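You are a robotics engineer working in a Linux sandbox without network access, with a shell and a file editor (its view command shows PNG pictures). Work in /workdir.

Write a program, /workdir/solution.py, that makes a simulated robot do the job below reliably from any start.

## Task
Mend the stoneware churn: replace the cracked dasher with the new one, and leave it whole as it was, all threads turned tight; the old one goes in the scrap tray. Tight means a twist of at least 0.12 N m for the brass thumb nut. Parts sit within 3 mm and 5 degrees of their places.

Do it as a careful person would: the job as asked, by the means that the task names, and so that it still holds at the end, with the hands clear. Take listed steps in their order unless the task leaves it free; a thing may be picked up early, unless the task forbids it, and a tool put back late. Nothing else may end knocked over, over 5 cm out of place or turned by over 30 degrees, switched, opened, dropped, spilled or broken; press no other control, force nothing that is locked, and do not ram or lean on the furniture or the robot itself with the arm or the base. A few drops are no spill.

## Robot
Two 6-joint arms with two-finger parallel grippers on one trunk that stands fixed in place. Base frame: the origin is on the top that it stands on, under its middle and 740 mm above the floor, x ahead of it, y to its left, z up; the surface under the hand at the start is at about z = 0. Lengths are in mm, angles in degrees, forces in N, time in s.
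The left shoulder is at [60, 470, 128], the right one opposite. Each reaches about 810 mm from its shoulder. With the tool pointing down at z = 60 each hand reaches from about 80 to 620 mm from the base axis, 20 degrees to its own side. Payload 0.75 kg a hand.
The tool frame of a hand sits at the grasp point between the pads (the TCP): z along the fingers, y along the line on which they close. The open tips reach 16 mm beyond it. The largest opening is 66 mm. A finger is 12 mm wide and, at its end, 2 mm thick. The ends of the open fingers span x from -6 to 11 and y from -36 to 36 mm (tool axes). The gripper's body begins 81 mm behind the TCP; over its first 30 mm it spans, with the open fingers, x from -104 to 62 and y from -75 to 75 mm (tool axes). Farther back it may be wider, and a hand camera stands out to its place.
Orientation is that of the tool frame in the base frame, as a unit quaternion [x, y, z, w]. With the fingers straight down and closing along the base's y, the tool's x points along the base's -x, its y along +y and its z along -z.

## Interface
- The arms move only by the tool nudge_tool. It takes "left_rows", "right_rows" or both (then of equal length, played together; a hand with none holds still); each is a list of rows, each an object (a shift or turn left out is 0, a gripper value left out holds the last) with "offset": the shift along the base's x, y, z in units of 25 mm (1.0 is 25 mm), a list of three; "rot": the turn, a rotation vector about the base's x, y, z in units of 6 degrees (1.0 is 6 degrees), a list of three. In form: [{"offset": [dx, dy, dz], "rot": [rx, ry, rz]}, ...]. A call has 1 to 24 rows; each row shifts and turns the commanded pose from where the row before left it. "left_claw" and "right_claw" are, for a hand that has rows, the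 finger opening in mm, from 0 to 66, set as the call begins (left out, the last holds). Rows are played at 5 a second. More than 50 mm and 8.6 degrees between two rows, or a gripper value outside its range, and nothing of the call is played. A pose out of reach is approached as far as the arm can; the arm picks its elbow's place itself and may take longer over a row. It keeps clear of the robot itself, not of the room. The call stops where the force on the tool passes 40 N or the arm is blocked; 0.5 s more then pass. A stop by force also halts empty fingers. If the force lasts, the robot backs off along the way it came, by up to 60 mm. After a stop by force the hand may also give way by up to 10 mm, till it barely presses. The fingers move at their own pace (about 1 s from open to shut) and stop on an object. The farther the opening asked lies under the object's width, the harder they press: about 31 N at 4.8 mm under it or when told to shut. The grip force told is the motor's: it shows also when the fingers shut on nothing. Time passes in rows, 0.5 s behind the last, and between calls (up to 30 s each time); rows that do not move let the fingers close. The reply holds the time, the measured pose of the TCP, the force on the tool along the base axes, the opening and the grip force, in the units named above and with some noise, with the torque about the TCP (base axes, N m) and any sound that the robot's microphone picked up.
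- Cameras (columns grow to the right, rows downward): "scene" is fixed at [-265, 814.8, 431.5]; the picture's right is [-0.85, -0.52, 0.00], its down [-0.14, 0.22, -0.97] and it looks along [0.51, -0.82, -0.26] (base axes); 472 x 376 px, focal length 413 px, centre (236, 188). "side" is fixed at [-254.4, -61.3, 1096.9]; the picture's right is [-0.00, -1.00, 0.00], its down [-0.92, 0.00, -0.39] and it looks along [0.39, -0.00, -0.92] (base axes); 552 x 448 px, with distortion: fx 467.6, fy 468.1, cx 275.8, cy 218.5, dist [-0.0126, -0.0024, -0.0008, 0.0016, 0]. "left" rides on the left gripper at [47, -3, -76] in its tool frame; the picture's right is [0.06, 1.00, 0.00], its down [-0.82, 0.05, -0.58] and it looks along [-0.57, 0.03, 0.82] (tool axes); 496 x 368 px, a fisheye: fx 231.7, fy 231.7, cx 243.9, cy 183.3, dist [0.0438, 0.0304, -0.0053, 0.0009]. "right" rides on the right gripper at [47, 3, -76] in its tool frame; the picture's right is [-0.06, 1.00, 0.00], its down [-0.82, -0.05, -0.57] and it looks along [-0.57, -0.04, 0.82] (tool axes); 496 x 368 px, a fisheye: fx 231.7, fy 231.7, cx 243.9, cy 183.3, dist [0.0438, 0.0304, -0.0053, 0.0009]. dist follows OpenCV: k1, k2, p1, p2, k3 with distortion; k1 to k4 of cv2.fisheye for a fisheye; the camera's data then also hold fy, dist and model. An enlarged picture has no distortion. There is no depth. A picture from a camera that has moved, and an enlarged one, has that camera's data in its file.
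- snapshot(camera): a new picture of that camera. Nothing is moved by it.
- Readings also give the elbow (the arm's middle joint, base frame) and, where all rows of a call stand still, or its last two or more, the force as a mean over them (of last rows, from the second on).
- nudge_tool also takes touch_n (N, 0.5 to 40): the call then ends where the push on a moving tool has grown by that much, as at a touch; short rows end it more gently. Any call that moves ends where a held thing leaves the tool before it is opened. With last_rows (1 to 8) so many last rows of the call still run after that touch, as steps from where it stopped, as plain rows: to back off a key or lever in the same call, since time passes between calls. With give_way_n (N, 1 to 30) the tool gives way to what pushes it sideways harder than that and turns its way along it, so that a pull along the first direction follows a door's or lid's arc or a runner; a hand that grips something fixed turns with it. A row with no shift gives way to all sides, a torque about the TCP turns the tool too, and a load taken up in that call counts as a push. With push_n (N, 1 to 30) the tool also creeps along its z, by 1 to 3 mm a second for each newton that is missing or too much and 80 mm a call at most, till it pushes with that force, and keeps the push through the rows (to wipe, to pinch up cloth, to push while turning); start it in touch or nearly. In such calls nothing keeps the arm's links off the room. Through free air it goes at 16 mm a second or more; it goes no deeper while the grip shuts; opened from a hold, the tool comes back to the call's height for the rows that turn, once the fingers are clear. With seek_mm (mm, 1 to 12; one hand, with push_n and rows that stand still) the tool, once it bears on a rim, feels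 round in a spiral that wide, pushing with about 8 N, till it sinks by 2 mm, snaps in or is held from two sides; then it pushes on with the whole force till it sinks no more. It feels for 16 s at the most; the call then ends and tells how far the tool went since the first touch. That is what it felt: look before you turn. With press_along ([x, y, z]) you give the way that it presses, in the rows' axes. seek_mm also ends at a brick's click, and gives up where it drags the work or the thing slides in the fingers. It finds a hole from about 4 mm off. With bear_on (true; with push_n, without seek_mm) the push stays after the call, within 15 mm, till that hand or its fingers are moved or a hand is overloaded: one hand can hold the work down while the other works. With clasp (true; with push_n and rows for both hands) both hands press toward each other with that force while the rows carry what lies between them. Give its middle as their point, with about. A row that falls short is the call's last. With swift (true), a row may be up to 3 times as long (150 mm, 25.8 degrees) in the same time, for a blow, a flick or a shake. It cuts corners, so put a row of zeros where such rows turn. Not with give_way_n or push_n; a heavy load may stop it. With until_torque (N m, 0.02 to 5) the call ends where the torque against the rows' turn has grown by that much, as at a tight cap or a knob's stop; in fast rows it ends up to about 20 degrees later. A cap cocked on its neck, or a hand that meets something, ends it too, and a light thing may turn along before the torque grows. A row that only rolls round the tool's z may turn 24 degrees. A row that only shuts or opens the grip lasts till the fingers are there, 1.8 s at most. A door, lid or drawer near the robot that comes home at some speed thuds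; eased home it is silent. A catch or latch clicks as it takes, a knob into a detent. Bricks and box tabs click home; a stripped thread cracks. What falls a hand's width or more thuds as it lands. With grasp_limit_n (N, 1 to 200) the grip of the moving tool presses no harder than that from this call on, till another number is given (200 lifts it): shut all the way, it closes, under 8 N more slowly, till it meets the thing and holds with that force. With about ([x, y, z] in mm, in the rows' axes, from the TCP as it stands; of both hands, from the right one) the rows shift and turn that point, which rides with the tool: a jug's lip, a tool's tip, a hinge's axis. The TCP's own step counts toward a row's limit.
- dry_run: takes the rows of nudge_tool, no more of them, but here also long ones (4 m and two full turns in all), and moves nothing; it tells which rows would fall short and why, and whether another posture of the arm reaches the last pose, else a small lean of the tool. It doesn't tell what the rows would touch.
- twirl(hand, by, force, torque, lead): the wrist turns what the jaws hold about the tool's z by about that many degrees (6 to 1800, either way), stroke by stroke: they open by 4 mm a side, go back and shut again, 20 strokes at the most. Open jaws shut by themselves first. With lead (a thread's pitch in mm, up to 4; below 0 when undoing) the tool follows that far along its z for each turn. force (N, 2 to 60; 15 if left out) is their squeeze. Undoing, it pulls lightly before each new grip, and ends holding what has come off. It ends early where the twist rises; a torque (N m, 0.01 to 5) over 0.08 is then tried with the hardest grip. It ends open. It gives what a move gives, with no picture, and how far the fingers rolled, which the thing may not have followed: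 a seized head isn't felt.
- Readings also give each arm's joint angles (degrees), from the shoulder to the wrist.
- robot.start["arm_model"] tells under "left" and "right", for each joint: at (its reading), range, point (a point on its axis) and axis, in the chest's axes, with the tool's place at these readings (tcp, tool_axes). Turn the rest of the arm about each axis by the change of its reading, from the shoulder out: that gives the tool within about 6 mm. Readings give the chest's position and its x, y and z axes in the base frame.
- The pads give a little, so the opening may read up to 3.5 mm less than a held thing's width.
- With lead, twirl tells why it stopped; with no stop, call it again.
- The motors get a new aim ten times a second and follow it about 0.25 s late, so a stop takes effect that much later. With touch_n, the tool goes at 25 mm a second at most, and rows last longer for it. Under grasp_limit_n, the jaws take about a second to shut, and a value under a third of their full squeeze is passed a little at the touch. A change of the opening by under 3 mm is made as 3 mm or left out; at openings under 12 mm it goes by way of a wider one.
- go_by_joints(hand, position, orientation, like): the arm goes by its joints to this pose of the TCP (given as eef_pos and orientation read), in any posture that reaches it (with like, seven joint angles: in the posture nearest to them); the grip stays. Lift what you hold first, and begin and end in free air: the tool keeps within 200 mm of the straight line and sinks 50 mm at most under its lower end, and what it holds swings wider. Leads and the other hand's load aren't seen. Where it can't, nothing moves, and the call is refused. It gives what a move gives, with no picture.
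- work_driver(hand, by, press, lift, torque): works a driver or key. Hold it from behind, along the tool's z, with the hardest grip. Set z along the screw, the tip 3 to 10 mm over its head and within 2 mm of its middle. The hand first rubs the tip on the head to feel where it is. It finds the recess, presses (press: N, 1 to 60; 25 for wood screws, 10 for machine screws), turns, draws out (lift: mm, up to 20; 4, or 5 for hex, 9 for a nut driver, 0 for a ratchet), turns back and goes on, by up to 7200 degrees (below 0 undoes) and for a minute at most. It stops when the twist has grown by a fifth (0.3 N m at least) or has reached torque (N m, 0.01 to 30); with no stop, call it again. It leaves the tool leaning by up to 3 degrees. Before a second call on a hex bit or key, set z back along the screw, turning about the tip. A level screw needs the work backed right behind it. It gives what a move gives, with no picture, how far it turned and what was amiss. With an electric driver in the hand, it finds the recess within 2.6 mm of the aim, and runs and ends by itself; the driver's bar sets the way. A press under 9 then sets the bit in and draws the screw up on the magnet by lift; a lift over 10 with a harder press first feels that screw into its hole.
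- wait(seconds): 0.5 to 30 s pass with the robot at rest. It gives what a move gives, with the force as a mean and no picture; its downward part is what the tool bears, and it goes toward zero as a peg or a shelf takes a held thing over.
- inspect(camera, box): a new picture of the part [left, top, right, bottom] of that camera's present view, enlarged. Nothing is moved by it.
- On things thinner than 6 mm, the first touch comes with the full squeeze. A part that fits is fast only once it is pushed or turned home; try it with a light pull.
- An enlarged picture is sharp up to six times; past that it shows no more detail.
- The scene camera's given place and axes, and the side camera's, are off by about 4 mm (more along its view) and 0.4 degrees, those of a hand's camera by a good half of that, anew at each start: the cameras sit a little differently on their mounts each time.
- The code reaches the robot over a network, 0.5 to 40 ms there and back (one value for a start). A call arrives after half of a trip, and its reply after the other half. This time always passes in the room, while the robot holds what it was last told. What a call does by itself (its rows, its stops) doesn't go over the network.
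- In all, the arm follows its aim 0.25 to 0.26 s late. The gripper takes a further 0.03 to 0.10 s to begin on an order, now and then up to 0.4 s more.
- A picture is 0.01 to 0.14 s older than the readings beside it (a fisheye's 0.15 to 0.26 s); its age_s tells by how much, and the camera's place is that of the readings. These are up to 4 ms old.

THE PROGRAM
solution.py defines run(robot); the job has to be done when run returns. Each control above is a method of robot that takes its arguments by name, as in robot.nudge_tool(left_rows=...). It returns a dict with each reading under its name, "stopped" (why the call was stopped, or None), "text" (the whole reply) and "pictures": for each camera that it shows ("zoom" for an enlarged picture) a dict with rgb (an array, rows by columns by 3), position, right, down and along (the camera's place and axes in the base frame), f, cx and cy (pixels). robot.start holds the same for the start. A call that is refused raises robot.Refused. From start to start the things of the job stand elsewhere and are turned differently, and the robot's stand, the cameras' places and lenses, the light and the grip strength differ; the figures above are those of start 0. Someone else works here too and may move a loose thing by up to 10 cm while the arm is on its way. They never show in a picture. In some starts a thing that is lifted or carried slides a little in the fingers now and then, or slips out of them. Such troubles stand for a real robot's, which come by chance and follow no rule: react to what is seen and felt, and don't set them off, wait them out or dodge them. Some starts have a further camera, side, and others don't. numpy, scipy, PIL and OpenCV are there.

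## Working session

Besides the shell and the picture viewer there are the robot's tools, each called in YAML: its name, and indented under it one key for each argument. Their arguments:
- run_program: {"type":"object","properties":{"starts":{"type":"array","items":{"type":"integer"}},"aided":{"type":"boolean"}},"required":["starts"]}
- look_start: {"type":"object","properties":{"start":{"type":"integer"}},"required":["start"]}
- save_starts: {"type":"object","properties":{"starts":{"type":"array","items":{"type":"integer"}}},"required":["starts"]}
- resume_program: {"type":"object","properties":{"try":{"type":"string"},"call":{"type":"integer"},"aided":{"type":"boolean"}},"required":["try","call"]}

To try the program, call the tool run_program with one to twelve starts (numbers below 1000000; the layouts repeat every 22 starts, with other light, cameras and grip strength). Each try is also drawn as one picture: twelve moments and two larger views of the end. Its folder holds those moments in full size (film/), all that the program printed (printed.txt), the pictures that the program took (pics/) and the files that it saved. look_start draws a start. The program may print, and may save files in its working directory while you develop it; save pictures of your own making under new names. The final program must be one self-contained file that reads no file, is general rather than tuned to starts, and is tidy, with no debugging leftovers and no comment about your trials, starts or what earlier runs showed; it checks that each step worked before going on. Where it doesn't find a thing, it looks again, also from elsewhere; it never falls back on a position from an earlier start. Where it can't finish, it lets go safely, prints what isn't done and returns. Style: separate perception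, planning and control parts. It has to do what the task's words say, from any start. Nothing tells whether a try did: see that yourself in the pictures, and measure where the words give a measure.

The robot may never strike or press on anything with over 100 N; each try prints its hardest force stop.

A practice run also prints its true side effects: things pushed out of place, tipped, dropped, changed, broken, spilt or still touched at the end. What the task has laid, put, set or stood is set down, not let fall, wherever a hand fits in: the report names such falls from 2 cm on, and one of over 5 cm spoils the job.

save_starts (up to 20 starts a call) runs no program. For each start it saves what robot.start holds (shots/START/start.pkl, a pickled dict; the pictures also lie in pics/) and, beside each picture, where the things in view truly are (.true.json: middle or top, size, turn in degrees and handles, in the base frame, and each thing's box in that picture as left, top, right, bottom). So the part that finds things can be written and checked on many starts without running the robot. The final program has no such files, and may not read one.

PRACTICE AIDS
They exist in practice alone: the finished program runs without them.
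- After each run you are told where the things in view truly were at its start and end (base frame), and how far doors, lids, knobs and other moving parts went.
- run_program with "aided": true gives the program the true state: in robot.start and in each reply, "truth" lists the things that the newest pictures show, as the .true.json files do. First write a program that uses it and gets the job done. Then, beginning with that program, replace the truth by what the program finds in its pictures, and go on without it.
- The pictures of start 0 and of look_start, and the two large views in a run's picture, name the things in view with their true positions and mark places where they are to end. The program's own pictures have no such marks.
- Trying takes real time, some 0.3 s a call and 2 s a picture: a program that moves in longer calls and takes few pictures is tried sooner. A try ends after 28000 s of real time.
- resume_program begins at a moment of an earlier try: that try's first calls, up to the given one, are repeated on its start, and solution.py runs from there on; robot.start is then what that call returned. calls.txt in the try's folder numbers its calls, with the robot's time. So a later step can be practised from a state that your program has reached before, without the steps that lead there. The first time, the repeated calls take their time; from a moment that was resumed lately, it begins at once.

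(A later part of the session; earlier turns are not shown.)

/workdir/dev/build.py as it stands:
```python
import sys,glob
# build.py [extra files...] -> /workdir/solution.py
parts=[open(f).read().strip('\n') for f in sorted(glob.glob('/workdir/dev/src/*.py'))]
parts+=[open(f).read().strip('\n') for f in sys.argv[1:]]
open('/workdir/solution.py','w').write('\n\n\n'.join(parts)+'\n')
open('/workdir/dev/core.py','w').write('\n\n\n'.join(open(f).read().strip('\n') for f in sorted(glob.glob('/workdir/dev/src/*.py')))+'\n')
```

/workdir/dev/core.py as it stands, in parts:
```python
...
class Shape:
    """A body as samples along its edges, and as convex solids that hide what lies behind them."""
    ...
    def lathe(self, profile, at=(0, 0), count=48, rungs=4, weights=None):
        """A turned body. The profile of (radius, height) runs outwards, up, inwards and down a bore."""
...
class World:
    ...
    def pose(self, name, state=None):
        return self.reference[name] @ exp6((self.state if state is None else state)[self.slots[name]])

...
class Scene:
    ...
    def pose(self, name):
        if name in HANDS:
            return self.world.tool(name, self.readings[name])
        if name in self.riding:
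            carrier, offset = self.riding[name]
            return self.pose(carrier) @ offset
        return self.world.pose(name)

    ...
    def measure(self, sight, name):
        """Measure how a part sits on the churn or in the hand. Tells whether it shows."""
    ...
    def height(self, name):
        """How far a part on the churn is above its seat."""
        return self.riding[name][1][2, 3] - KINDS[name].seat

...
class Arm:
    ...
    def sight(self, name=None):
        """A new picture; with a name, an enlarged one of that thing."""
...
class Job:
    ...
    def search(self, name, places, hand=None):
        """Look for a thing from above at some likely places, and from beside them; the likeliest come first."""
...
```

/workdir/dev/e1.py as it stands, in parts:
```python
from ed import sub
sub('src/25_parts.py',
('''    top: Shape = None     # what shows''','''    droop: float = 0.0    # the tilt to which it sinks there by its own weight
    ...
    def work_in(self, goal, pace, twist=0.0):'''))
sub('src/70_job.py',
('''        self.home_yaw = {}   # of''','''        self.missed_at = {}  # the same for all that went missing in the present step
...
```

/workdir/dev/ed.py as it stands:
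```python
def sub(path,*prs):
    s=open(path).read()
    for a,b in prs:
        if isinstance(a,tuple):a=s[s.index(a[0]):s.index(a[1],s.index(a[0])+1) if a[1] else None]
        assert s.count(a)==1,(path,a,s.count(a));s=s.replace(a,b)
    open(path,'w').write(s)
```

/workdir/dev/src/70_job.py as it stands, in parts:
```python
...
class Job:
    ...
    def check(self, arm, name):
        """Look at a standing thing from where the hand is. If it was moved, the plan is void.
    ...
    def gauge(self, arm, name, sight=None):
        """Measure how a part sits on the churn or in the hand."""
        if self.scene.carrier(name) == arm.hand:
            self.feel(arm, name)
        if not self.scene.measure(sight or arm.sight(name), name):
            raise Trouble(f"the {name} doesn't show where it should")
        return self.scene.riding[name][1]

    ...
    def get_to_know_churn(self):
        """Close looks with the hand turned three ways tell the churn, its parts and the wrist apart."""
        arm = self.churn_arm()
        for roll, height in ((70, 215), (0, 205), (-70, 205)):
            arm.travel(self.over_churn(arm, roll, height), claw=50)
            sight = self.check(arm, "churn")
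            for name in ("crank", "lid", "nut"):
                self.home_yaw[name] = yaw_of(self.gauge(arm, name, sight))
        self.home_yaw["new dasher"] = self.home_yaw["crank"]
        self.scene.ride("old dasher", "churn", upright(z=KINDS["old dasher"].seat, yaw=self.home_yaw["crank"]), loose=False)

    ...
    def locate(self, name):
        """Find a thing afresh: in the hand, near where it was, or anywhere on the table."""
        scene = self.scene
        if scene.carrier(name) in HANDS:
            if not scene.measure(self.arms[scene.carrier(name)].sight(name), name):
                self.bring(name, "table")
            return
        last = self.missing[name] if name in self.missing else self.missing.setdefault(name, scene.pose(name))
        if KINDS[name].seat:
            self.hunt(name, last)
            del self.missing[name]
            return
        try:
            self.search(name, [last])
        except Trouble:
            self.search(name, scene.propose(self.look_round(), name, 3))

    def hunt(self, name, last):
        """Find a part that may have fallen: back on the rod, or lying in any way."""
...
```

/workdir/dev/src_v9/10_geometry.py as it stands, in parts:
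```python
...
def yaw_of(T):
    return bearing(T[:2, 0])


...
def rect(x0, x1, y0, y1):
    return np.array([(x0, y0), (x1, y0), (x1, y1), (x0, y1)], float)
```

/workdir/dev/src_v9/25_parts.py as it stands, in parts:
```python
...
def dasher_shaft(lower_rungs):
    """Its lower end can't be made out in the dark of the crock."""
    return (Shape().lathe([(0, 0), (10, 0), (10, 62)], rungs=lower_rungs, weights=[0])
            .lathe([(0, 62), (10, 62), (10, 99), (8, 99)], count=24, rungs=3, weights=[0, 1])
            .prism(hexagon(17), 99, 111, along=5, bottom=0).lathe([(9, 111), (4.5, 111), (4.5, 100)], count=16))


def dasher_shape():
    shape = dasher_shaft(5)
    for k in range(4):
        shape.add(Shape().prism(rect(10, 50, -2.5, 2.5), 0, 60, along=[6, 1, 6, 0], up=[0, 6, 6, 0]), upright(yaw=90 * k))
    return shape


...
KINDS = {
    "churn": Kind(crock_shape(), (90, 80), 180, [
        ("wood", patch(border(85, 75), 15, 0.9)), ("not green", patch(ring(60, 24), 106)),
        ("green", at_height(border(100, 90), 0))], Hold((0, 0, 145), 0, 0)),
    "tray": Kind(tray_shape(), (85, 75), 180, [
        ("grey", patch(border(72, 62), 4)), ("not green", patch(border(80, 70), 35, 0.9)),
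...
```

```bash
cd /workdir; pkill -f "rec_meas.py 071_start66"; cat > tools/stat.py <<'E'
import re,glob,sys,collections,numpy as np
R=collections.defaultdict(list)
for run in sorted(sum([glob.glob('/workdir/runs/'+a+'*') for a in sys.argv[1:]],[])):
    for l in open(run+'/log.txt'):
        m=re.match(r' *(\d+) +# (\w+) ([a-z ]+) (True|False) m ([\d.]+) s ([\d.]+)(.*)',l)
        if not m:continue
        where=''
        o=re.search(r'off <\[ *(\S+) +(\S+) +([^\]\s]+) *\]',m[7])
        if m[2]=='measure' and o:
            z=float(o[3]);where='churn' if (z>95 and 'dasher' not in m[3]) or ('dasher' in m[3] and abs(z-30)<6) else 'hand'
        R[m[2],m[3],where].append((float(m[5]),float(m[6]),m[4]=='True',run[-2:]+':'+m[1]))
for k,v in sorted(R.items()):
    a=np.array([x[0] for x in v]);print(k,len(v),'m p1/p10/p50',np.percentile(a,[1,10,50]).round(2),'false',[(x[3],x[0],x[1]) for x in v if not x[2]][:8])
E
mv tools/stat.py tools/mstat.py; python tools/mstat.py 076 078; cat dev/src/50_plan.py
```

```text
('find', 'churn', '') 27 m p1/p10/p50 [0.78 0.87 0.89] false [('83:26', 0.75, 0.99)]
('find', 'new dasher', '') 16 m p1/p10/p50 [0.64 0.75 0.87] false [('75:31', 0.63, 1.0), ('79:31', 0.71, 1.0)]
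('find', 'old dasher', '') 1 m p1/p10/p50 [0.55 0.55 0.55] false [('75:184', 0.55, 1.0)]
('find', 'tray', '') 26 m p1/p10/p50 [0.89 0.94 0.98] false []
('find_fallen', 'new dasher', '') 1 m p1/p10/p50 [0.87 0.87 0.87] false []
('find_fallen', 'old dasher', '') 1 m p1/p10/p50 [0.88 0.88 0.88] false []
('find_on_churn', 'lid', '') 2 m p1/p10/p50 [0.95 0.95 0.96] false []
('find_on_churn', 'new dasher', '') 1 m p1/p10/p50 [0.78 0.78 0.78] false []
('measure', 'crank', 'churn') 137 m p1/p10/p50 [0.78 0.83 0.88] false []
('measure', 'crank', 'hand') 52 m p1/p10/p50 [0.76 0.83 0.88] false []
('measure', 'lid', 'churn') 82 m p1/p10/p50 [0.81 0.85 0.91] false []
('measure', 'lid', 'hand') 52 m p1/p10/p50 [0.78 0.88 0.95] false []
('measure', 'new dasher', 'churn') 40 m p1/p10/p50 [0.61 0.65 0.79] false [('79:292', 0.61, 0.89), ('90:314', 0.61, 0.65)]
('measure', 'new dasher', 'hand') 44 m p1/p10/p50 [0.81 0.87 0.94] false []
('measure', 'nut', 'churn') 286 m p1/p10/p50 [0.81 0.85 0.9 ] false []
('measure', 'nut', 'hand') 52 m p1/p10/p50 [0.81 0.86 0.94] false []
('measure', 'old dasher', 'hand') 42 m p1/p10/p50 [0.76 0.82 0.92] false []
('observe', 'churn', '') 542 m p1/p10/p50 [0.   0.63 0.88] false [('72:310', 0.0, 0.0), ('73:313', 0.0, 0.0), ('74:279', 0.0, 0.0), ('75:197', 1.0, 0.05), ('75:199', 1.0, 0.04), ('75:270', 0.0, 0.0), ('76:276', 1.0, 0.03), ('76:276', 1.0, 0.03)]
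('observe', 'crank', '') 39 m p1/p10/p50 [0.74 0.79 0.9 ] false []
('observe', 'lid', '') 39 m p1/p10/p50 [0.55 0.86 0.94] false []
('observe', 'new dasher', '') 68 m p1/p10/p50 [0.39 0.66 0.86] false [('82:216', 0.1, 1.0)]
('observe', 'nut', '') 39 m p1/p10/p50 [0.71 0.88 0.93] false []
('observe', 'old dasher', '') 40 m p1/p10/p50 [0.42 0.64 0.78] false [('75:184', 0.42, 1.0)]
# ============================================================================
# Planning
# ============================================================================

FLIP = np.diag([1.0, -1.0, -1.0])
ANYTHING = "anything"   # the support of a fallen part


def hand_axes(heading, lean=0.0):
    """The axes of a tool with its camera towards the heading, leaning its back that way by the given angle."""
    return turn((0, 0, heading)) @ turn((0, lean, 0)) @ FLIP


def polar(link, T):
    """A tool pose as seen from the shoulder: bearing, radius, height, the roll and two leans."""
    span = T[:3, 3] - link.shoulder
    swing = bearing(span)
    angles = Rotation.from_matrix(turn((0, 0, -swing - 180)) @ T[:3, :3] @ FLIP).as_euler("ZYX", degrees=True)
    return np.r_[swing, norm(span[:2]), T[2, 3], angles]


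def from_polar(link, p):
    axes = turn((0, 0, p[0] + 180)) @ Rotation.from_euler("ZYX", p[3:], degrees=True).as_matrix() @ FLIP
    return frame(np.r_[link.shoulder[:2] + ring(p[1], 1, p[0])[0], p[2]], axes)


def between(A, B, share):
    return frame(A[:3, 3] + share * (B[:3, 3] - A[:3, 3]), turn(share * turn_of(B[:3, :3] @ A[:3, :3].T)) @ A[:3, :3])


def line(A, B, step=25.0, swing=6.0):
    count = int(max(norm(B[:3, 3] - A[:3, 3]) / step, norm(turn_of(B[:3, :3] @ A[:3, :3].T)) / swing)) + 1
    return [between(A, B, (k + 1) / count) for k in range(count)]


def arc(link, A, B, step=30.0, swing=7.0):
    """Poses from A to B that swing round the shoulder and keep the wrist within its range."""
    a, b = polar(link, A), polar(link, B)
    d = b - a
    length = norm([np.radians(d[0]) * max(a[1], b[1]), d[1], d[2]])
    count = int(max(length / step, (abs(d[0] + d[3]) + norm(d[4:])) / swing)) + 1
    return [from_polar(link, a + d * (k + 1) / count) for k in range(count)]


def backed(T, distance):
    """A tool pose drawn back along the fingers."""
    return T @ frame((0, 0, -distance))


def resting(name, axes):
    """The pose of a part with these axes, with its lowest point on the table."""
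    return frame(max(0, -(KINDS[name].shape.edges[:, :3] @ axes[2]).min()) * UP, axes)


def hand_points(opening):
    """Points on the body of the hand, and on its fingers."""
    palm = [(x, y, z) for x in np.linspace(-104, 66, 8) for y in np.linspace(-75, 75, 7) for z in (-78, -160)
            if abs(y) < 60 or -60 < x < 45]
    wrist = np.vstack([at_height(ring(45, 8), z) for z in (-200, -245)])
    depths = np.arange(-44, 17, 5)
    blades = [(x * np.interp(z, (-45, 16), (24, 6)), side * (opening / 2 + np.interp(z, (-45, -20, 16), (45, 18, 3))), z)
              for x, side, z in product((-1, 1), (-1, 1), depths)]
    return np.vstack([palm, wrist, [(70, -20, -66), (70, 20, -66)]]), np.array(blades)


class Planner:
    """Chooses hands, grasps, places, viewpoints and routes."""
    LEANS = (0, 10, 20, 30)
    CLEAR = 20.0   # of everything, on the way across

    def __init__(self, scene):
        self.scene, self.links = scene, scene.world.links

    def inward(self, hand, T):
        """The heading from a place to the shoulder."""
        return bearing(self.links[hand].shoulder - T[:3, 3])

    def nearest_hand(self, T):
        return min(HANDS, key=lambda hand: norm((self.links[hand].shoulder - T[:3, 3])[:2]))

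    def station(self, hand, swing=5.0, radius=270.0, lean=0.0, height=330.0):
        """A pose above all things, swung towards the middle by an angle."""
        link = self.links[hand]
        return from_polar(link, [-swing * np.sign(link.shoulder[1]), radius, height, 0, lean, 0])

    def overlook(self, hand, T, shift=0.0):
        """A pose above all things, from which the surroundings of a place show clear of the fingers."""
        link = self.links[hand]
        swing, distance = polar(link, T)[:2]
        radius = np.clip(distance - 30, 220, 430)
        lean = np.clip((distance - radius - 30) / 8, -10, 25)
        return from_polar(link, [swing + np.degrees(shift / radius), radius, 310, 0, lean, 0])

    def obstacles(self, without=()):
        scene = self.scene
        return sum((KINDS[name].shape.placed(scene.pose(name)) for name in scene.names()
                    if scene.carrier(name) not in HANDS and not {name, scene.carrier(name)} & set(without)), ROBOT.solids)

    def clearance(self, hand, poses, opening):
        """How near the hand, with what it holds, comes to anything at these poses."""
        points, held = np.vstack(hand_points(opening)), self.scene.held(hand)
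        if held:
            points = np.vstack([points, apply(self.scene.riding[held][1], KINDS[held].shape.edges[::3, :3])])
        solids = self.obstacles()
        return min(depth_outside(apply(T, points), solids).min() for T in poses)

    def judge(self, hand, name, place, support):
        """A function that tells how awkward a tool pose is for taking or leaving a part at a place."""
        kind, link = KINDS[name], self.links[hand]
        body, blades = hand_points(kind.opening)
        things, others = self.obstacles([name]), self.obstacles([name, support])
        if support == ANYTHING:
            things, others = self.obstacles(), ROBOT.solids
        lift = max(ROD_TOP + 14 - place[2, 3], 0) if support == "churn" else 50

        def room(points, solids):
            return depth_outside(points, solids).min()

        def cost(T):
            steep = max(180 - tilt_of(T) - 45, 0)
            strain = max(link.strain(T), link.strain(raised(T, lift))) + steep / 12
            if strain == np.inf or steep > 35:
                return np.inf
            back, tips = apply(T, body), apply(T, blades)
            free = min(room(back, things), room(tips, others), back[:, 2].min())
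            close = min(room(tips, things), tips[:, 2].min())
            return strain + 10 / free + (close < 0.5) if free > 6 and close > -2.5 else np.inf
        return cost

    def grasps(self, hand, name, place, support, lean):
        """The workable grasps of a part at a place, with some lean, each with its cost, the best first."""
        tilt, towards, inward = tilt_of(place), bearing(place[:3, 2]), self.inward(hand, place)
        if tilt > 10:
            pitch = 2 * lean if support == ANYTHING else tilt - lean
            options = [(0.3, hand_axes(towards, pitch)), (0, hand_axes(towards + 180, -pitch))]
        elif name == "crank":
            options = [(extra, hand_axes(yaw_of(place) + turned, lean)) for extra, turned in ((0, 180), (0.6, 160), (0.6, 200), (1.2, 0))]
        elif support == ANYTHING:
            options = [(0.3 * (pitch > 0), hand_axes(inward + turned, pitch))
                       for turned in range(-150, 151, 30) for pitch in {2 * lean, -2 * lean}]
        else:
            options = [(0, hand_axes(inward + turned, lean)) for turned in range(-120, 121, 20)]
        cost = self.judge(hand, name, place, support)
        hold = self.scene.hold(name) if support == ANYTHING else KINDS[name].hold
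        poses = [(extra, hold.grasp(place, axes)) for extra, axes in options]
        return ranked((cost(T) + extra + lean / 15, T) for extra, T in poses)

    def placings(self, hand, name, offset, place, support):
        """The workable tool poses that bring a held part to a place, each with its cost, the best first.

        In the tray, a dasher has most room with its blades towards the corners.
        On the churn, a part that is put on as it was saves turning the crank afterwards.
        A part that is laid down lying is best picked up again if its axis is across the arm.
        """
        extras = {yaw: abs(wrap(yaw - 45, 90)) / 90 * (support == "tray") for yaw in range(0, 360, 15)}
        if support == "churn":
            extras = {"lid": {0: 0}, "crank": {0: 0, 180: 0.8},
                      "new dasher": {yaw: 0.7 * bool(yaw % 180) for yaw in extras}}.get(name, extras)
        cost = self.judge(hand, name, place, support)
        along = ring(1.5 * (name in self.scene.inverted or support == ANYTHING), 1, self.inward(hand, place))[0]
        poses = [(extra + more, place @ upright(yaw=yaw) @ resting(name, axes))
                 for yaw, extra in extras.items() for more, axes in self.slants(name, offset, support)]
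        return ranked((cost(T @ inv(offset)) + extra + abs(along @ T[:2, 2]), T @ inv(offset)) for extra, T in poses)

    def slants(self, name, offset, support):
        """The attitudes in which a held part may be let go, each with its cost.

        A fallen part may be tipped on the edge of its foot, so that the hand leans less; one that is upside down goes on its side.
        """
        if support == ANYTHING:
            return [(0, self.scene.pose(name)[:3, :3])]
        angles = range(0, KINDS[name].steady + 1, 15) if name in self.scene.fallen else [0]
        angles = (90, 75) if name in self.scene.inverted else angles
        return [(abs(angle - angles[0]) / 20, turn(angle * unit(np.cross(UP, offset[2, :3])))) for angle in angles]

    def transfer(self, name, source, target, hands=HANDS):
        """The best way to carry a part between two places, each a pose and a support: cost, hand and grasp."""
        options = []
        for hand in hands:
            for lean in self.LEANS:
                if min(options, default=[np.inf], key=first)[0] < lean / 15:
                    break
                for cost, T in self.grasps(hand, name, *source, lean)[:None if name in ("lid", "crank") or source[1] == ANYTHING else 1]:
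                    options += [(cost + more, hand, T) for more, _ in
                                self.placings(hand, name, inv(T) @ source[0], *target)[:1]]
        return min(options, default=None, key=first)

    def free_spots(self, name, margin):
        """Places on the bare table with room for a part, and that room."""
        room = np.minimum(self.scene.room, self.scene.free_room([name]))[::4, ::4] - KINDS[name].radius
        return GRID[::4, ::4][room > margin], room[room > margin]

    def parking(self, name, hand):
        """Where to keep a part for a while: handy, but out of the way. Room is left for larger parts to come."""
        taken = []
        larger = [other for other in ("lid", "crank") if name in ("nut", "crank") and self.scene.carrier(other) == "churn"]
        for part in [other for other in larger if other != name] + [name]:
            spots, room = self.free_spots(part, 10)
            for spot, radius in taken:
                room = np.minimum(room, norm(spots - spot) - radius - KINDS[part].radius)
            own, other = (norm(spots - self.links[h].shoulder[:2]) for h in sorted(HANDS, key=lambda h: h != hand))
            costs = (np.abs(own - 300) + np.maximum(680 - other, 0) + 0.5 * np.maximum(150 - spots[:, 0], 0)
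                     + 4 * np.maximum(65 - room, 0) + 0.4 * norm(spots - self.scene.pose("churn")[:2, 3]))
            for k in costs.argsort()[:60]:
                place = upright(*spots[k], 0, self.inward(hand, upright(*spots[k])) + 180)
                if room[k] > 10 and any(cost < 1.2 for cost, _ in self.grasps(hand, part, place, None, 0)):
                    taken.append((spots[k], KINDS[part].radius))
                    break
            else:
                raise Trouble(f"there is no room on the table for the {part}")
        return place

    def delivery(self, name, target):
        """The best way to bring a part, wherever it is, to a place: cost, hand and grasp; or None."""
        hand = self.scene.carrier(name)
        if hand not in HANDS:
            return self.transfer(name, (self.scene.pose(name), ANYTHING if name in self.scene.fallen else hand), target)
        return next(((cost, hand, None) for cost, _ in self.placings(hand, name, self.scene.riding[name][1], *target)), None)

    def relay(self, name, target):
        """A place on the table from which a part can go on to its target: cost, hand, grasp and that place; or None."""
        spots, room = self.free_spots(name, 12)
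        farther = np.max([norm(spots - link.shoulder[:2]) for link in self.links.values()], 0)
        options = []
        for k in (farther + 3 * np.maximum(35 - room, 0) + np.maximum(160 - norm(spots), 0)).argsort()[:12]:
            stop = (upright(*spots[k]), None)
            there, on = self.delivery(name, stop), self.transfer(name, stop, target, [self.nearest_hand(target[0])])
            if there and on:
                options.append((there[0] + on[0] + 15 / room[k], *there[1:], stop))
        return min(options, default=None, key=first)

    def righting(self, name):
        """The hand, the grasp and the place with which a fallen part is best stood on the table.

        If it lies too awkwardly for that, it is first laid down elsewhere just as it is.
        """
        spots, room = self.free_spots(name, 15)
        for support in (None, ANYTHING):
            costs, options = norm(spots - self.scene.pose(name)[:2, 3]) / 400 + np.maximum(70 - room, 0) / 20, []
            for _ in range(12):
                k = costs.argmin()
                if costs[k] >= min(options, default=[np.inf], key=first)[0] or len(options) > 5:
                    break
                stop = (upright(*spots[k]), support)
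                way = self.delivery(name, stop)
                options += [(way[0] + costs[k], *way[1:], stop)] if way else []
                costs[norm(spots - spots[k]) < 90] = np.inf
            if options:
                return min(options, key=first)[1:]
        raise Trouble(f"no hand can stand the {name} up")

    def next_leg(self, name, target):
        """The hand, the grasp and the place for the next leg of a part's way."""
        if name in self.scene.fallen:
            return self.righting(name)
        way = self.delivery(name, target)
        if way is None or way[0] > 2.5:
            relay = self.relay(name, target)
            if relay and (way is None or relay[0] + 0.5 < way[0]):
                return relay[1:]
        if way is None and name in self.scene.standing:   # it may be wedged in among other things
            self.scene.fallen.add(name)
            return self.righting(name)
        if way is None:
            raise Trouble(f"no hand can bring the {name} to its place")
        return way[1], way[2], target

    def swing(self, hand, wanted, overshoot):
        """The grasp and the turn of the wrist that take the crank round by an angle, or as far as the wrist goes."""
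        options = []
        for cost, T in self.grasps(hand, "crank", self.scene.pose("crank"), "churn", 0):
            roll = polar(self.links[hand], T)[3]
            for whole in (wanted, wanted - 360 * np.sign(wanted)):
                aim = roll + whole + np.sign(whole) * overshoot
                end = np.clip(aim, -160, 160)
                options.append((cost + end ** 2 / 9000 + abs(whole) / 200 + abs(aim - end) / 3, T, end - roll))
        if not options:
            raise Trouble("the hand can't turn the crank")
        return min(options, key=first)[1:]

    def viewpoint(self, sight, name, base):
        """Near a pose of the hand, the one from which a thing shows best."""
        hand, options = sight.hand, []
        for roll, back, side, up in product((0, -45, 45, -90, 90), (0, 50, 110), (0, -170, 170), (0, 40, 110)):
            T = base @ upright(yaw=roll)
            ahead = unit(T[:3, 0] * (1, 1, 0))
            shift = back * ahead + side * np.cross(UP, ahead) + up * UP
            options.append((norm(shift) / 700 + abs(roll) / 600, frame(shift) @ T))
        best = (np.inf, None)
        for cost, T in ranked(options):
            if cost - 0.75 >= best[0]:
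                break
            if self.links[hand].strain(T) < np.inf and self.clearance(hand, [T], sight.opening) > self.CLEAR / 2:
                seen = self.scene.showing(sight._replace(reading=self.scene.world.reading_at(hand, T)), name)[1]
                best = min(best, (cost - min(seen, 0.75) + 0.3 * (seen < 0.45), T), key=first)
        if best[1] is None:
            raise Trouble(f"the hand can't get a view of the {name}")
        return best[1]

    def route(self, hand, start, goal, opening):
        """Poses from start to goal that keep clear of everything, as low and short as can be."""
        link = self.links[hand]

        def lifted(T, height, radius):
            p = polar(link, T)
            p[1:3] = min(p[1], radius), max(p[2], height)
            while p[1] > 250 and link.stretch(from_polar(link, p)) > 0.97:
                p[1] -= 10
            return from_polar(link, p)

        if self.clearance(hand, [goal], opening) < 0:
            raise Trouble("there is no room for the hand where it should go")
        ends = min(self.CLEAR, self.clearance(hand, [start, goal], opening) - 3)
        reach = max(0.98, link.stretch(start), link.stretch(goal)) + 0.003
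        top, best = max(start[2, 3], goal[2, 3]), (-np.inf, None)
        for rise, radius in product((None, 0, 20, 45, 80, 130, 200, 280), (999, 330, 250)):
            stops = [start, goal] if rise is None else [start, lifted(start, top + rise, radius), lifted(goal, top + rise, radius), goal]
            legs = [arc(link, A, B) for A, B in pairs(stops)]
            poses = [T for leg, (A, B) in zip(legs, pairs(stops)) if norm(log6(inv(A) @ B)) > 1 for T in leg] or [goal]
            if max(map(link.stretch, poses)) > reach:
                continue
            middle = len(legs) // 2
            across = self.clearance(hand, [stops[middle]] + legs[middle], opening)
            room = self.clearance(hand, poses, opening)
            if room >= ends and across >= self.CLEAR:
                return poses
            best = max(best, (min(room, ends) + 0.01 * across, poses), key=first)
        if best[0] < min(3, ends - 3):
            raise Trouble("there is no clear way for the hand")
        return best[1]


def first(option):
    return option[0]


def ranked(options):
    return sorted((option for option in options if option[0] < np.inf), key=first)
```

```bash
cd /workdir/dev; grep -n -A8 "def nearest_turn" src/10_geometry.py; grep -n -A4 "def yaw_of" src/10_geometry.py; python - <<'E'
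from ed import sub
sub('src/25_parts.py',
 ('''Shape().lathe([(0, 0), (10, 0), (10, 62)], rungs=lower_rungs, weights=[0])
            .lathe([(0, 62), (10, 62), (10, 99), (8, 99)], count=24, rungs=3, weights=[0, 1])''',
  '''Shape().lathe([(0, 0), (11, 0), (11, 62)], rungs=lower_rungs, weights=[0])
            .lathe([(0, 62), (11, 62), (11, 98.2), (8, 99)], count=24, rungs=3, weights=[0, 1])'''),
 ('rect(10, 50, -2.5, 2.5)','rect(11, 50, -2.5, 2.5)'))
sub('src/70_job.py',
 ('''        self.check(arm, "churn")
        self.gauge(arm, name)
        if scene.height(name) < rest - 3.5:''',
  '''        self.check(arm, "churn")
        self.gauge(arm, name)
        if name == "lid":   # it may have turned the dasher, whose hexagon shows best while the hand is empty
            scene.measure(arm.sight("new dasher"), "new dasher")
        if scene.height(name) < rest - 3.5:'''),
 ('''            self.hunt(name, last)
            del self.missing[name]
''','''            self.hunt(name, last)
            del self.missing[name]
            if not KINDS[name].period:   # a round part keeps its turn, though that doesn't show
                self.home_yaw[name] += yaw_of(scene.pose(name)) - yaw_of(last)
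'''))
E
python build.py; diff -r src src_v9; tail -4 /tmp/rec_meas.log; cat t_det2.py | head -50
```

```text
98:def nearest_turn(T, like, period):
99-    """Of the poses that look the same as T, the one most like another."""
100-    yaw = yaw_of(inv(T) @ like)
101-    return T @ upright(yaw=yaw - wrap(yaw, period) if period else yaw)
102-
103-
104-def pairs(items):
105-    return zip(items, items[1:])
106-
90:def yaw_of(T):
91-    return bearing(T[:2, 0])
92-
93-
94-def tilt_of(T):
diff -r src/25_parts.py src_v9/25_parts.py
40,41c40,41
<     return (Shape().lathe([(0, 0), (11, 0), (11, 62)], rungs=lower_rungs, weights=[0])
<             .lathe([(0, 62), (11, 62), (11, 98.2), (8, 99)], count=24, rungs=3, weights=[0, 1])
---
>     return (Shape().lathe([(0, 0), (10, 0), (10, 62)], rungs=lower_rungs, weights=[0])
>             .lathe([(0, 62), (10, 62), (10, 99), (8, 99)], count=24, rungs=3, weights=[0, 1])
48c48
<         shape.add(Shape().prism(rect(11, 50, -2.5, 2.5), 0, 60, along=[6, 1, 6, 0], up=[0, 6, 6, 0]), upright(yaw=90 * k))
---
>         shape.add(Shape().prism(rect(10, 50, -2.5, 2.5), 0, 60, along=[6, 1, 6, 0], up=[0, 6, 6, 0]), upright(yaw=90 * k))
diff -r src/70_job.py src_v9/70_job.py
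276,277d275
<         if name == "lid":   # it may have turned the dasher, whose hexagon shows best while the hand is empty
<             scene.measure(arm.sight("new dasher"), "new dasher")
469,470d466
<             if not KINDS[name].period:   # a round part keeps its turn, though that doesn't show
<                 self.home_yaw[name] += yaw_of(scene.pose(name)) - yaw_of(last)
076_start76 58
Setback: the old dasher doesn't show where it was.
The churn is mended.
076_start75 58
# detection of parts that stand on the table, in wide pictures from high up
from st import *
import sys,collections
np.set_printoptions(precision=1,suppress=True,linewidth=200)
names=sys.argv[1].split(',')
for run in sys.argv[2:]:
    t=tape(run);res=collections.defaultdict(list)
    for n,(name,kw,r) in enumerate(t):
        if name!='snapshot' or n<33 or n>len(t)-3:continue
        sc=after(run,n);s=sight(run,n,sc)
        for part in names:
            if part not in sc.standing or len(res[part])>=6:continue
            T=sc.relative(s,part);d=norm(T[:3,3])
            if sc.showing(s,part)[1]<.9 or not 200<d<420 or T[2,3]/d<.75:continue
            f=sc.detect(s,part)
            res[part].append('%d:%s'%(n,'--' if f is None else '%.2f'%f.match+'X'*int(norm((f.pose-T)[:3,3])>15)))
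    print(run,*['%s %s'%(k,' '.join(v)) for k,v in res.items()],flush=True)
```

```bash
pkill xargs; pkill -f rec_meas; cd /workdir/dev; ls resume.txt 2>/dev/null; cp -r src src_v10; python build.py && cp ../solution.py plain_v10.py; python build.py dbg.py tape.py
```

```text
(no output)
```

run_program:
  starts: [96,97,98,99,100,101,102,103,104,105,106,107]

```text
start 96: the program ran to its end; ended at 633 s after 477 calls; force stops 0; side effects: none; picture: runs/080_start96/film.png
truly, at the start (base frame, mm): stoneware churn middle [208.0, 70.0, 77.0], turned -62.0 degrees; new dasher middle [39.0, -247.0, 56.0], turned 108.0 degrees; wooden churn lid middle [208.0, 70.0, 114.0], turned -62.0 degrees; red churn crank middle [221.0, 46.0, 149.0], turned -62.0 degrees; brass thumb nut middle [208.0, 70.0, 148.0], turned -62.0 degrees; crock scrap top [242.0, -155.0, 4.0], turned -91.0 degrees; scrap tray middle [242.0, -155.0, 18.0], turned -91.0 degrees; leaflet middle [477.0, -33.0, 133.0], turned -97.0 degrees
truly, at the end (base frame, mm): stoneware churn middle [203.0, 76.0, 77.0], turned -63.0 degrees; new dasher middle [203.0, 76.0, 86.0], turned 117.0 degrees; wooden churn lid middle [202.0, 76.0, 114.0], turned -61.0 degrees; red churn crank middle [215.0, 53.0, 149.0], turned -64.0 degrees; brass thumb nut middle [203.0, 76.0, 148.0], turned 53.0 degrees; cracked dasher middle [244.0, -153.0, 60.0], turned -46.0 degrees; crock scrap top [242.0, -155.0, 4.0], turned -91.0 degrees
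Setback: the hand can't bring the new dasher to its place.
The churn is mended.

start 97: the program ran to its end; ended at 591 s after 463 calls; force stops 0; side effects: none; picture: runs/080_start97/film.png
truly, at the start (base frame, mm): stoneware churn middle [215.0, 8.0, 77.0], turned -101.0 degrees; new dasher middle [37.0, -141.0, 56.0], turned -98.0 degrees; wooden churn lid middle [215.0, 8.0, 114.0], turned -101.0 degrees; red churn crank middle [210.0, -18.0, 149.0], turned -101.0 degrees; brass thumb nut middle [215.0, 8.0, 148.0], turned -101.0 degrees; crock scrap top [236.0, -295.0, 4.0], turned -88.0 degrees; leaflet middle [508.0, -178.0, 133.0], turned -85.0 degrees; scrap tray middle [236.0, -295.0, 18.0], turned -88.0 degrees
truly, at the end (base frame, mm): stoneware churn middle [215.0, 10.0, 77.0], turned -101.0 degrees; new dasher middle [216.0, 10.0, 86.0], turned -97.0 degrees; wooden churn lid middle [215.0, 10.0, 114.0], turned -101.0 degrees; red churn crank middle [212.0, -16.0, 149.0], turned -99.0 degrees; brass thumb nut middle [215.0, 10.0, 148.0], turned -91.0 degrees; cracked dasher middle [245.0, -294.0, 60.0], turned -133.0 degrees; crock scrap top [236.0, -295.0, 4.0], turned -88.0 degrees; scrap tray middle [236.0, -295.0, 18.0], turned -88.0 degrees; leaflet middle [508.0, -178.0, 133.0], turned -85.0 degrees
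The churn is mended.

start 98: the program ran to its end; ended at 610 s after 456 calls; force stops 0; side effects: none; picture: runs/080_start98/film.png
truly, at the start (base frame, mm): stoneware churn middle [212.0, 85.0, 77.0], turned -149.0 degrees; new dasher middle [6.0, -188.0, 56.0], turned -19.0 degrees; wooden churn lid middle [212.0, 85.0, 114.0], turned -149.0 degrees; red churn crank middle [189.0, 71.0, 149.0], turned -149.0 degrees; brass thumb nut middle [212.0, 85.0, 148.0], turned -149.0 degrees; crock scrap top [221.0, -164.0, 4.0], turned -113.0 degrees; scrap tray middle [221.0, -164.0, 18.0], turned -113.0 degrees; leaflet middle [520.0, 45.0, 133.0], turned -84.0 degrees
truly, at the end (base frame, mm): stoneware churn middle [210.0, 87.0, 77.0], turned -150.0 degrees; new dasher middle [210.0, 87.0, 86.0], turned 31.0 degrees; wooden churn lid middle [211.0, 88.0, 114.0], turned -148.0 degrees; red churn crank middle [188.0, 74.0, 149.0], turned -150.0 degrees; brass thumb nut middle [210.0, 87.0, 148.0], turned -126.0 degrees; cracked dasher middle [219.0, -167.0, 60.0], turned -160.0 degrees; crock scrap top [221.0, -164.0, 4.0], turned -113.0 degrees; scrap tray middle [221.0, -164.0, 18.0], turned -113.0 degrees
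The churn is mended.

start 99: the program ran to its end; ended at 709 s after 505 calls; force stops 0; side effects: none; picture: runs/080_start99/film.png
truly, at the start (base frame, mm): stoneware churn middle [203.0, 184.0, 77.0], turned -138.0 degrees; new dasher middle [39.0, -206.0, 56.0], turned -22.0 degrees; wooden churn lid middle [203.0, 184.0, 114.0], turned -138.0 degrees; red churn crank middle [183.0, 166.0, 149.0], turned -138.0 degrees; brass thumb nut middle [203.0, 184.0, 148.0], turned -138.0 degrees; crock scrap top [262.0, -236.0, 4.0], turned -98.0 degrees; leaflet middle [448.0, 124.0, 133.0], turned -92.0 degrees; scrap tray middle [262.0, -236.0, 18.0], turned -98.0 degrees
truly, at the end (base frame, mm): stoneware churn middle [200.0, 185.0, 77.0], turned -139.0 degrees; new dasher middle [200.0, 185.0, 86.0], turned 41.0 degrees; wooden churn lid middle [199.0, 185.0, 114.0], turned -140.0 degrees; red churn crank middle [180.0, 168.0, 149.0], turned -141.0 degrees; brass thumb nut middle [200.0, 185.0, 148.0], turned -44.0 degrees; cracked dasher middle [248.0, -235.0, 60.0], turned -143.0 degrees; crock scrap top [262.0, -236.0, 4.0], turned -98.0 degrees; scrap tray middle [262.0, -236.0, 18.0], turned -98.0 degrees; leaflet middle [448.0, 124.0, 133.0], turned -92.0 degrees
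Setback: the old dasher has moved.
The churn is mended.

start 100: the program ran to its end; ended at 596 s after 450 calls; force stops 0; side effects: none; picture: runs/080_start100/film.png
truly, at the start (base frame, mm): stoneware churn middle [179.0, -38.0, 77.0], turned 142.0 degrees; new dasher middle [295.0, 268.0, 56.0], turned 80.0 degrees; wooden churn lid middle [179.0, -38.0, 114.0], turned 142.0 degrees; red churn crank middle [158.0, -22.0, 149.0], turned 142.0 degrees; brass thumb nut middle [179.0, -38.0, 148.0], turned 142.0 degrees; crock scrap top [133.0, 265.0, 4.0], turned 98.0 degrees; scrap tray middle [133.0, 265.0, 18.0], turned 98.0 degrees
truly, at the end (base frame, mm): stoneware churn middle [178.0, -40.0, 77.0], turned 143.0 degrees; new dasher middle [179.0, -40.0, 86.0], turned 142.0 degrees; wooden churn lid middle [180.0, -39.0, 114.0], turned 143.0 degrees; red churn crank middle [158.0, -23.0, 149.0], turned 141.0 degrees; brass thumb nut middle [178.0, -40.0, 148.0], turned -179.0 degrees; cracked dasher middle [133.0, 266.0, 60.0], turned 143.0 degrees; crock scrap top [133.0, 265.0, 4.0], turned 98.0 degrees; scrap tray middle [133.0, 265.0, 18.0], turned 98.0 degrees
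Setback: the hand can't bring the new dasher to its place.
The churn is mended.

start 101: the program ran to its end; ended at 696 s after 528 calls; force stops 0; side effects: none; picture: runs/080_start101/film.png
truly, at the start (base frame, mm): stoneware churn middle [226.0, 117.0, 77.0], turned -101.0 degrees; new dasher middle [64.0, -241.0, 56.0], turned 55.0 degrees; wooden churn lid middle [226.0, 117.0, 114.0], turned -101.0 degrees; red churn crank middle [220.0, 91.0, 149.0], turned -101.0 degrees; brass thumb nut middle [226.0, 117.0, 148.0], turned -101.0 degrees; crock scrap top [245.0, -234.0, 4.0], turned -75.0 degrees; scrap tray middle [245.0, -234.0, 18.0], turned -75.0 degrees; leaflet middle [502.0, 22.0, 133.0], turned -102.0 degrees
truly, at the end (base frame, mm): stoneware churn middle [224.0, 120.0, 77.0], turned -103.0 degrees; new dasher middle [224.0, 120.0, 86.0], turned 79.0 degrees; wooden churn lid middle [224.0, 120.0, 114.0], turned -103.0 degrees; red churn crank middle [219.0, 94.0, 149.0], turned -101.0 degrees; brass thumb nut middle [224.0, 120.0, 148.0], turned -13.0 degrees; cracked dasher middle [246.0, -233.0, 60.0], turned -120.0 degrees; crock scrap top [246.0, -234.0, 4.0], turned -75.0 degrees; scrap tray middle [246.0, -234.0, 18.0], turned -75.0 degrees
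Setback: the new dasher doesn't show where it should.
Setback: something is under the new dasher.
The churn is mended.

start 102: the program ran to its end; ended at 645 s after 308 calls; force stops 0; side effects: none; picture: runs/080_start102/film.png
truly, at the start (base frame, mm): stoneware churn middle [216.0, 124.0, 77.0], turned -147.0 degrees; new dasher middle [38.0, -234.0, 56.0], turned -42.0 degrees; wooden churn lid middle [216.0, 124.0, 114.0], turned -147.0 degrees; red churn crank middle [194.0, 109.0, 149.0], turned -147.0 degrees; brass thumb nut middle [216.0, 124.0, 148.0], turned -147.0 degrees; crock scrap top [236.0, -184.0, 4.0], turned -120.0 degrees; scrap tray middle [236.0, -184.0, 18.0], turned -120.0 degrees; leaflet middle [506.0, 88.0, 133.0], turned -90.0 degrees
truly, at the end (base frame, mm): stoneware churn middle [216.0, 124.0, 77.0], turned -147.0 degrees; new dasher middle [37.0, -234.0, 56.0], turned -41.0 degrees; wooden churn lid middle [356.0, 490.0, 14.0], turned -68.0 degrees; red churn crank middle [340.0, 281.0, 21.0], turned -20.0 degrees; brass thumb nut middle [116.0, 251.0, 6.0], turned -112.0 degrees; cracked dasher middle [90.0, -143.0, 37.0], turned -3.0 degrees; crock scrap top [236.0, -184.0, 4.0], turned -120.0 degrees; scrap tray middle [236.0, -184.0, 18.0], turned -120.0 degrees
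Setback: the hand was stopped on its way.
Setback: no hand can stand the old dasher up.
Setback: no hand can stand the old dasher up.
Setback: no hand can stand the old dasher up.
Setback: no hand can stand the old dasher up.
Setback: no hand can stand the old dasher up.
Setback: no hand can stand the old dasher up.
Setback: no hand can stand the old dasher up.
Not done: bring the old dasher to the tray; bring the new dasher to the churn; bring the lid to the churn; put the crank back as it was; put the nut on and tighten it; look the churn over.

start 103: the program ran to its end; ended at 595 s after 464 calls; force stops 0; side effects: none; picture: runs/080_start103/film.png
truly, at the start (base frame, mm): stoneware churn middle [197.0, -111.0, 77.0], turned 103.0 degrees; new dasher middle [114.0, 80.0, 56.0], turned 82.0 degrees; wooden churn lid middle [197.0, -111.0, 114.0], turned 103.0 degrees; red churn crank middle [191.0, -85.0, 149.0], turned 103.0 degrees; brass thumb nut middle [197.0, -111.0, 148.0], turned 103.0 degrees; crock scrap top [68.0, 248.0, 4.0], turned 83.0 degrees; scrap tray middle [68.0, 248.0, 18.0], turned 83.0 degrees
truly, at the end (base frame, mm): stoneware churn middle [201.0, -116.0, 77.0], turned 99.0 degrees; new dasher middle [201.0, -115.0, 86.0], turned 100.0 degrees; wooden churn lid middle [201.0, -115.0, 114.0], turned 98.0 degrees; red churn crank middle [197.0, -89.0, 149.0], turned 98.0 degrees; brass thumb nut middle [201.0, -116.0, 148.0], turned -146.0 degrees; cracked dasher middle [66.0, 248.0, 60.0], turned 38.0 degrees; crock scrap top [68.0, 248.0, 4.0], turned 83.0 degrees
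The churn is mended.

start 104: the program ran to its end; ended at 632 s after 476 calls; force stops 0; side effects: none; picture: runs/080_start104/film.png
truly, at the start (base frame, mm): stoneware churn middle [74.0, 211.0, 77.0], turned -73.0 degrees; new dasher middle [149.0, -47.0, 56.0], turned -150.0 degrees; wooden churn lid middle [74.0, 211.0, 114.0], turned -73.0 degrees; red churn crank middle [82.0, 186.0, 149.0], turned -73.0 degrees; brass thumb nut middle [74.0, 211.0, 148.0], turned -73.0 degrees; crock scrap top [225.0, -264.0, 4.0], turned -124.0 degrees; leaflet middle [402.0, 174.0, 133.0], turned -77.0 degrees; scrap tray middle [225.0, -264.0, 18.0], turned -124.0 degrees
truly, at the end (base frame, mm): stoneware churn middle [72.0, 214.0, 77.0], turned -75.0 degrees; new dasher middle [72.0, 214.0, 86.0], turned 107.0 degrees; wooden churn lid middle [71.0, 214.0, 114.0], turned -78.0 degrees; red churn crank middle [80.0, 189.0, 149.0], turned -73.0 degrees; brass thumb nut middle [72.0, 214.0, 148.0], turned 34.0 degrees; cracked dasher middle [226.0, -266.0, 60.0], turned -80.0 degrees; crock scrap top [225.0, -264.0, 4.0], turned -124.0 degrees; leaflet middle [403.0, 175.0, 133.0], turned -78.0 degrees; scrap tray middle [225.0, -264.0, 18.0], turned -124.0 degrees
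Setback: the hand was stopped on its way.
The churn is mended.

start 105: the program ran to its end; ended at 607 s after 469 calls; force stops 0; side effects: none; picture: runs/080_start105/film.png
truly, at the start (base frame, mm): stoneware churn middle [106.0, -166.0, 77.0], turned 97.0 degrees; new dasher middle [135.0, 20.0, 56.0], turned -43.0 degrees; wooden churn lid middle [106.0, -166.0, 114.0], turned 97.0 degrees; red churn crank middle [102.0, -139.0, 149.0], turned 97.0 degrees; brass thumb nut middle [106.0, -166.0, 148.0], turned 97.0 degrees; crock scrap top [86.0, 235.0, 4.0], turned 89.0 degrees
truly, at the end (base frame, mm): stoneware churn middle [109.0, -172.0, 77.0], turned 94.0 degrees; new dasher middle [109.0, -173.0, 86.0], turned -84.0 degrees; wooden churn lid middle [109.0, -173.0, 114.0], turned 96.0 degrees; red churn crank middle [106.0, -146.0, 149.0], turned 95.0 degrees; brass thumb nut middle [109.0, -172.0, 148.0], turned 178.0 degrees; cracked dasher middle [86.0, 234.0, 60.0], turned 44.0 degrees; crock scrap top [86.0, 235.0, 4.0], turned 89.0 degrees
The churn is mended.

start 106: the program ran to its end; ended at 614 s after 474 calls; force stops 0; side effects: none; picture: runs/080_start106/film.png
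truly, at the start (base frame, mm): stoneware churn middle [178.0, -57.0, 77.0], turned 120.0 degrees; new dasher middle [219.0, 287.0, 56.0], turned -21.0 degrees; wooden churn lid middle [178.0, -57.0, 114.0], turned 120.0 degrees; red churn crank middle [165.0, -34.0, 149.0], turned 120.0 degrees; brass thumb nut middle [178.0, -57.0, 148.0], turned 120.0 degrees; crock scrap top [45.0, 232.0, 4.0], turned 101.0 degrees; scrap tray middle [45.0, 232.0, 18.0], turned 101.0 degrees
truly, at the end (base frame, mm): stoneware churn middle [176.0, -58.0, 77.0], turned 122.0 degrees; new dasher middle [176.0, -58.0, 86.0], turned -58.0 degrees; wooden churn lid middle [177.0, -58.0, 114.0], turned 118.0 degrees; red churn crank middle [162.0, -36.0, 149.0], turned 121.0 degrees; brass thumb nut middle [176.0, -58.0, 148.0], turned -149.0 degrees; cracked dasher middle [47.0, 230.0, 60.0], turned 146.0 degrees; crock scrap top [45.0, 232.0, 4.0], turned 101.0 degrees
Setback: the hand was stopped.
Setback: the fingers don't hold the lid.
The churn is mended.

start 107: the program ran to its end; ended at 700 s after 515 calls; force stops 0; side effects: none; picture: runs/080_start107/film.png
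truly, at the start (base frame, mm): stoneware churn middle [193.0, -173.0, 77.0], turned 55.0 degrees; new dasher middle [300.0, 119.0, 56.0], turned 27.0 degrees; wooden churn lid middle [193.0, -173.0, 114.0], turned 55.0 degrees; red churn crank middle [208.0, -151.0, 149.0], turned 55.0 degrees; brass thumb nut middle [193.0, -173.0, 148.0], turned 55.0 degrees; crock scrap top [96.0, 246.0, 4.0], turned 60.0 degrees
truly, at the end (base frame, mm): stoneware churn middle [191.0, -174.0, 77.0], turned 57.0 degrees; new dasher middle [191.0, -174.0, 86.0], turned 57.0 degrees; wooden churn lid middle [191.0, -174.0, 114.0], turned 55.0 degrees; red churn crank middle [205.0, -152.0, 149.0], turned 57.0 degrees; brass thumb nut middle [191.0, -174.0, 148.0], turned 67.0 degrees; cracked dasher middle [96.0, 245.0, 60.0], turned 14.0 degrees; crock scrap top [96.0, 246.0, 4.0], turned 60.0 degrees; scrap tray middle [96.0, 246.0, 18.0], turned 60.0 degrees
Setback: the hand was stopped.
The churn is mended.
```

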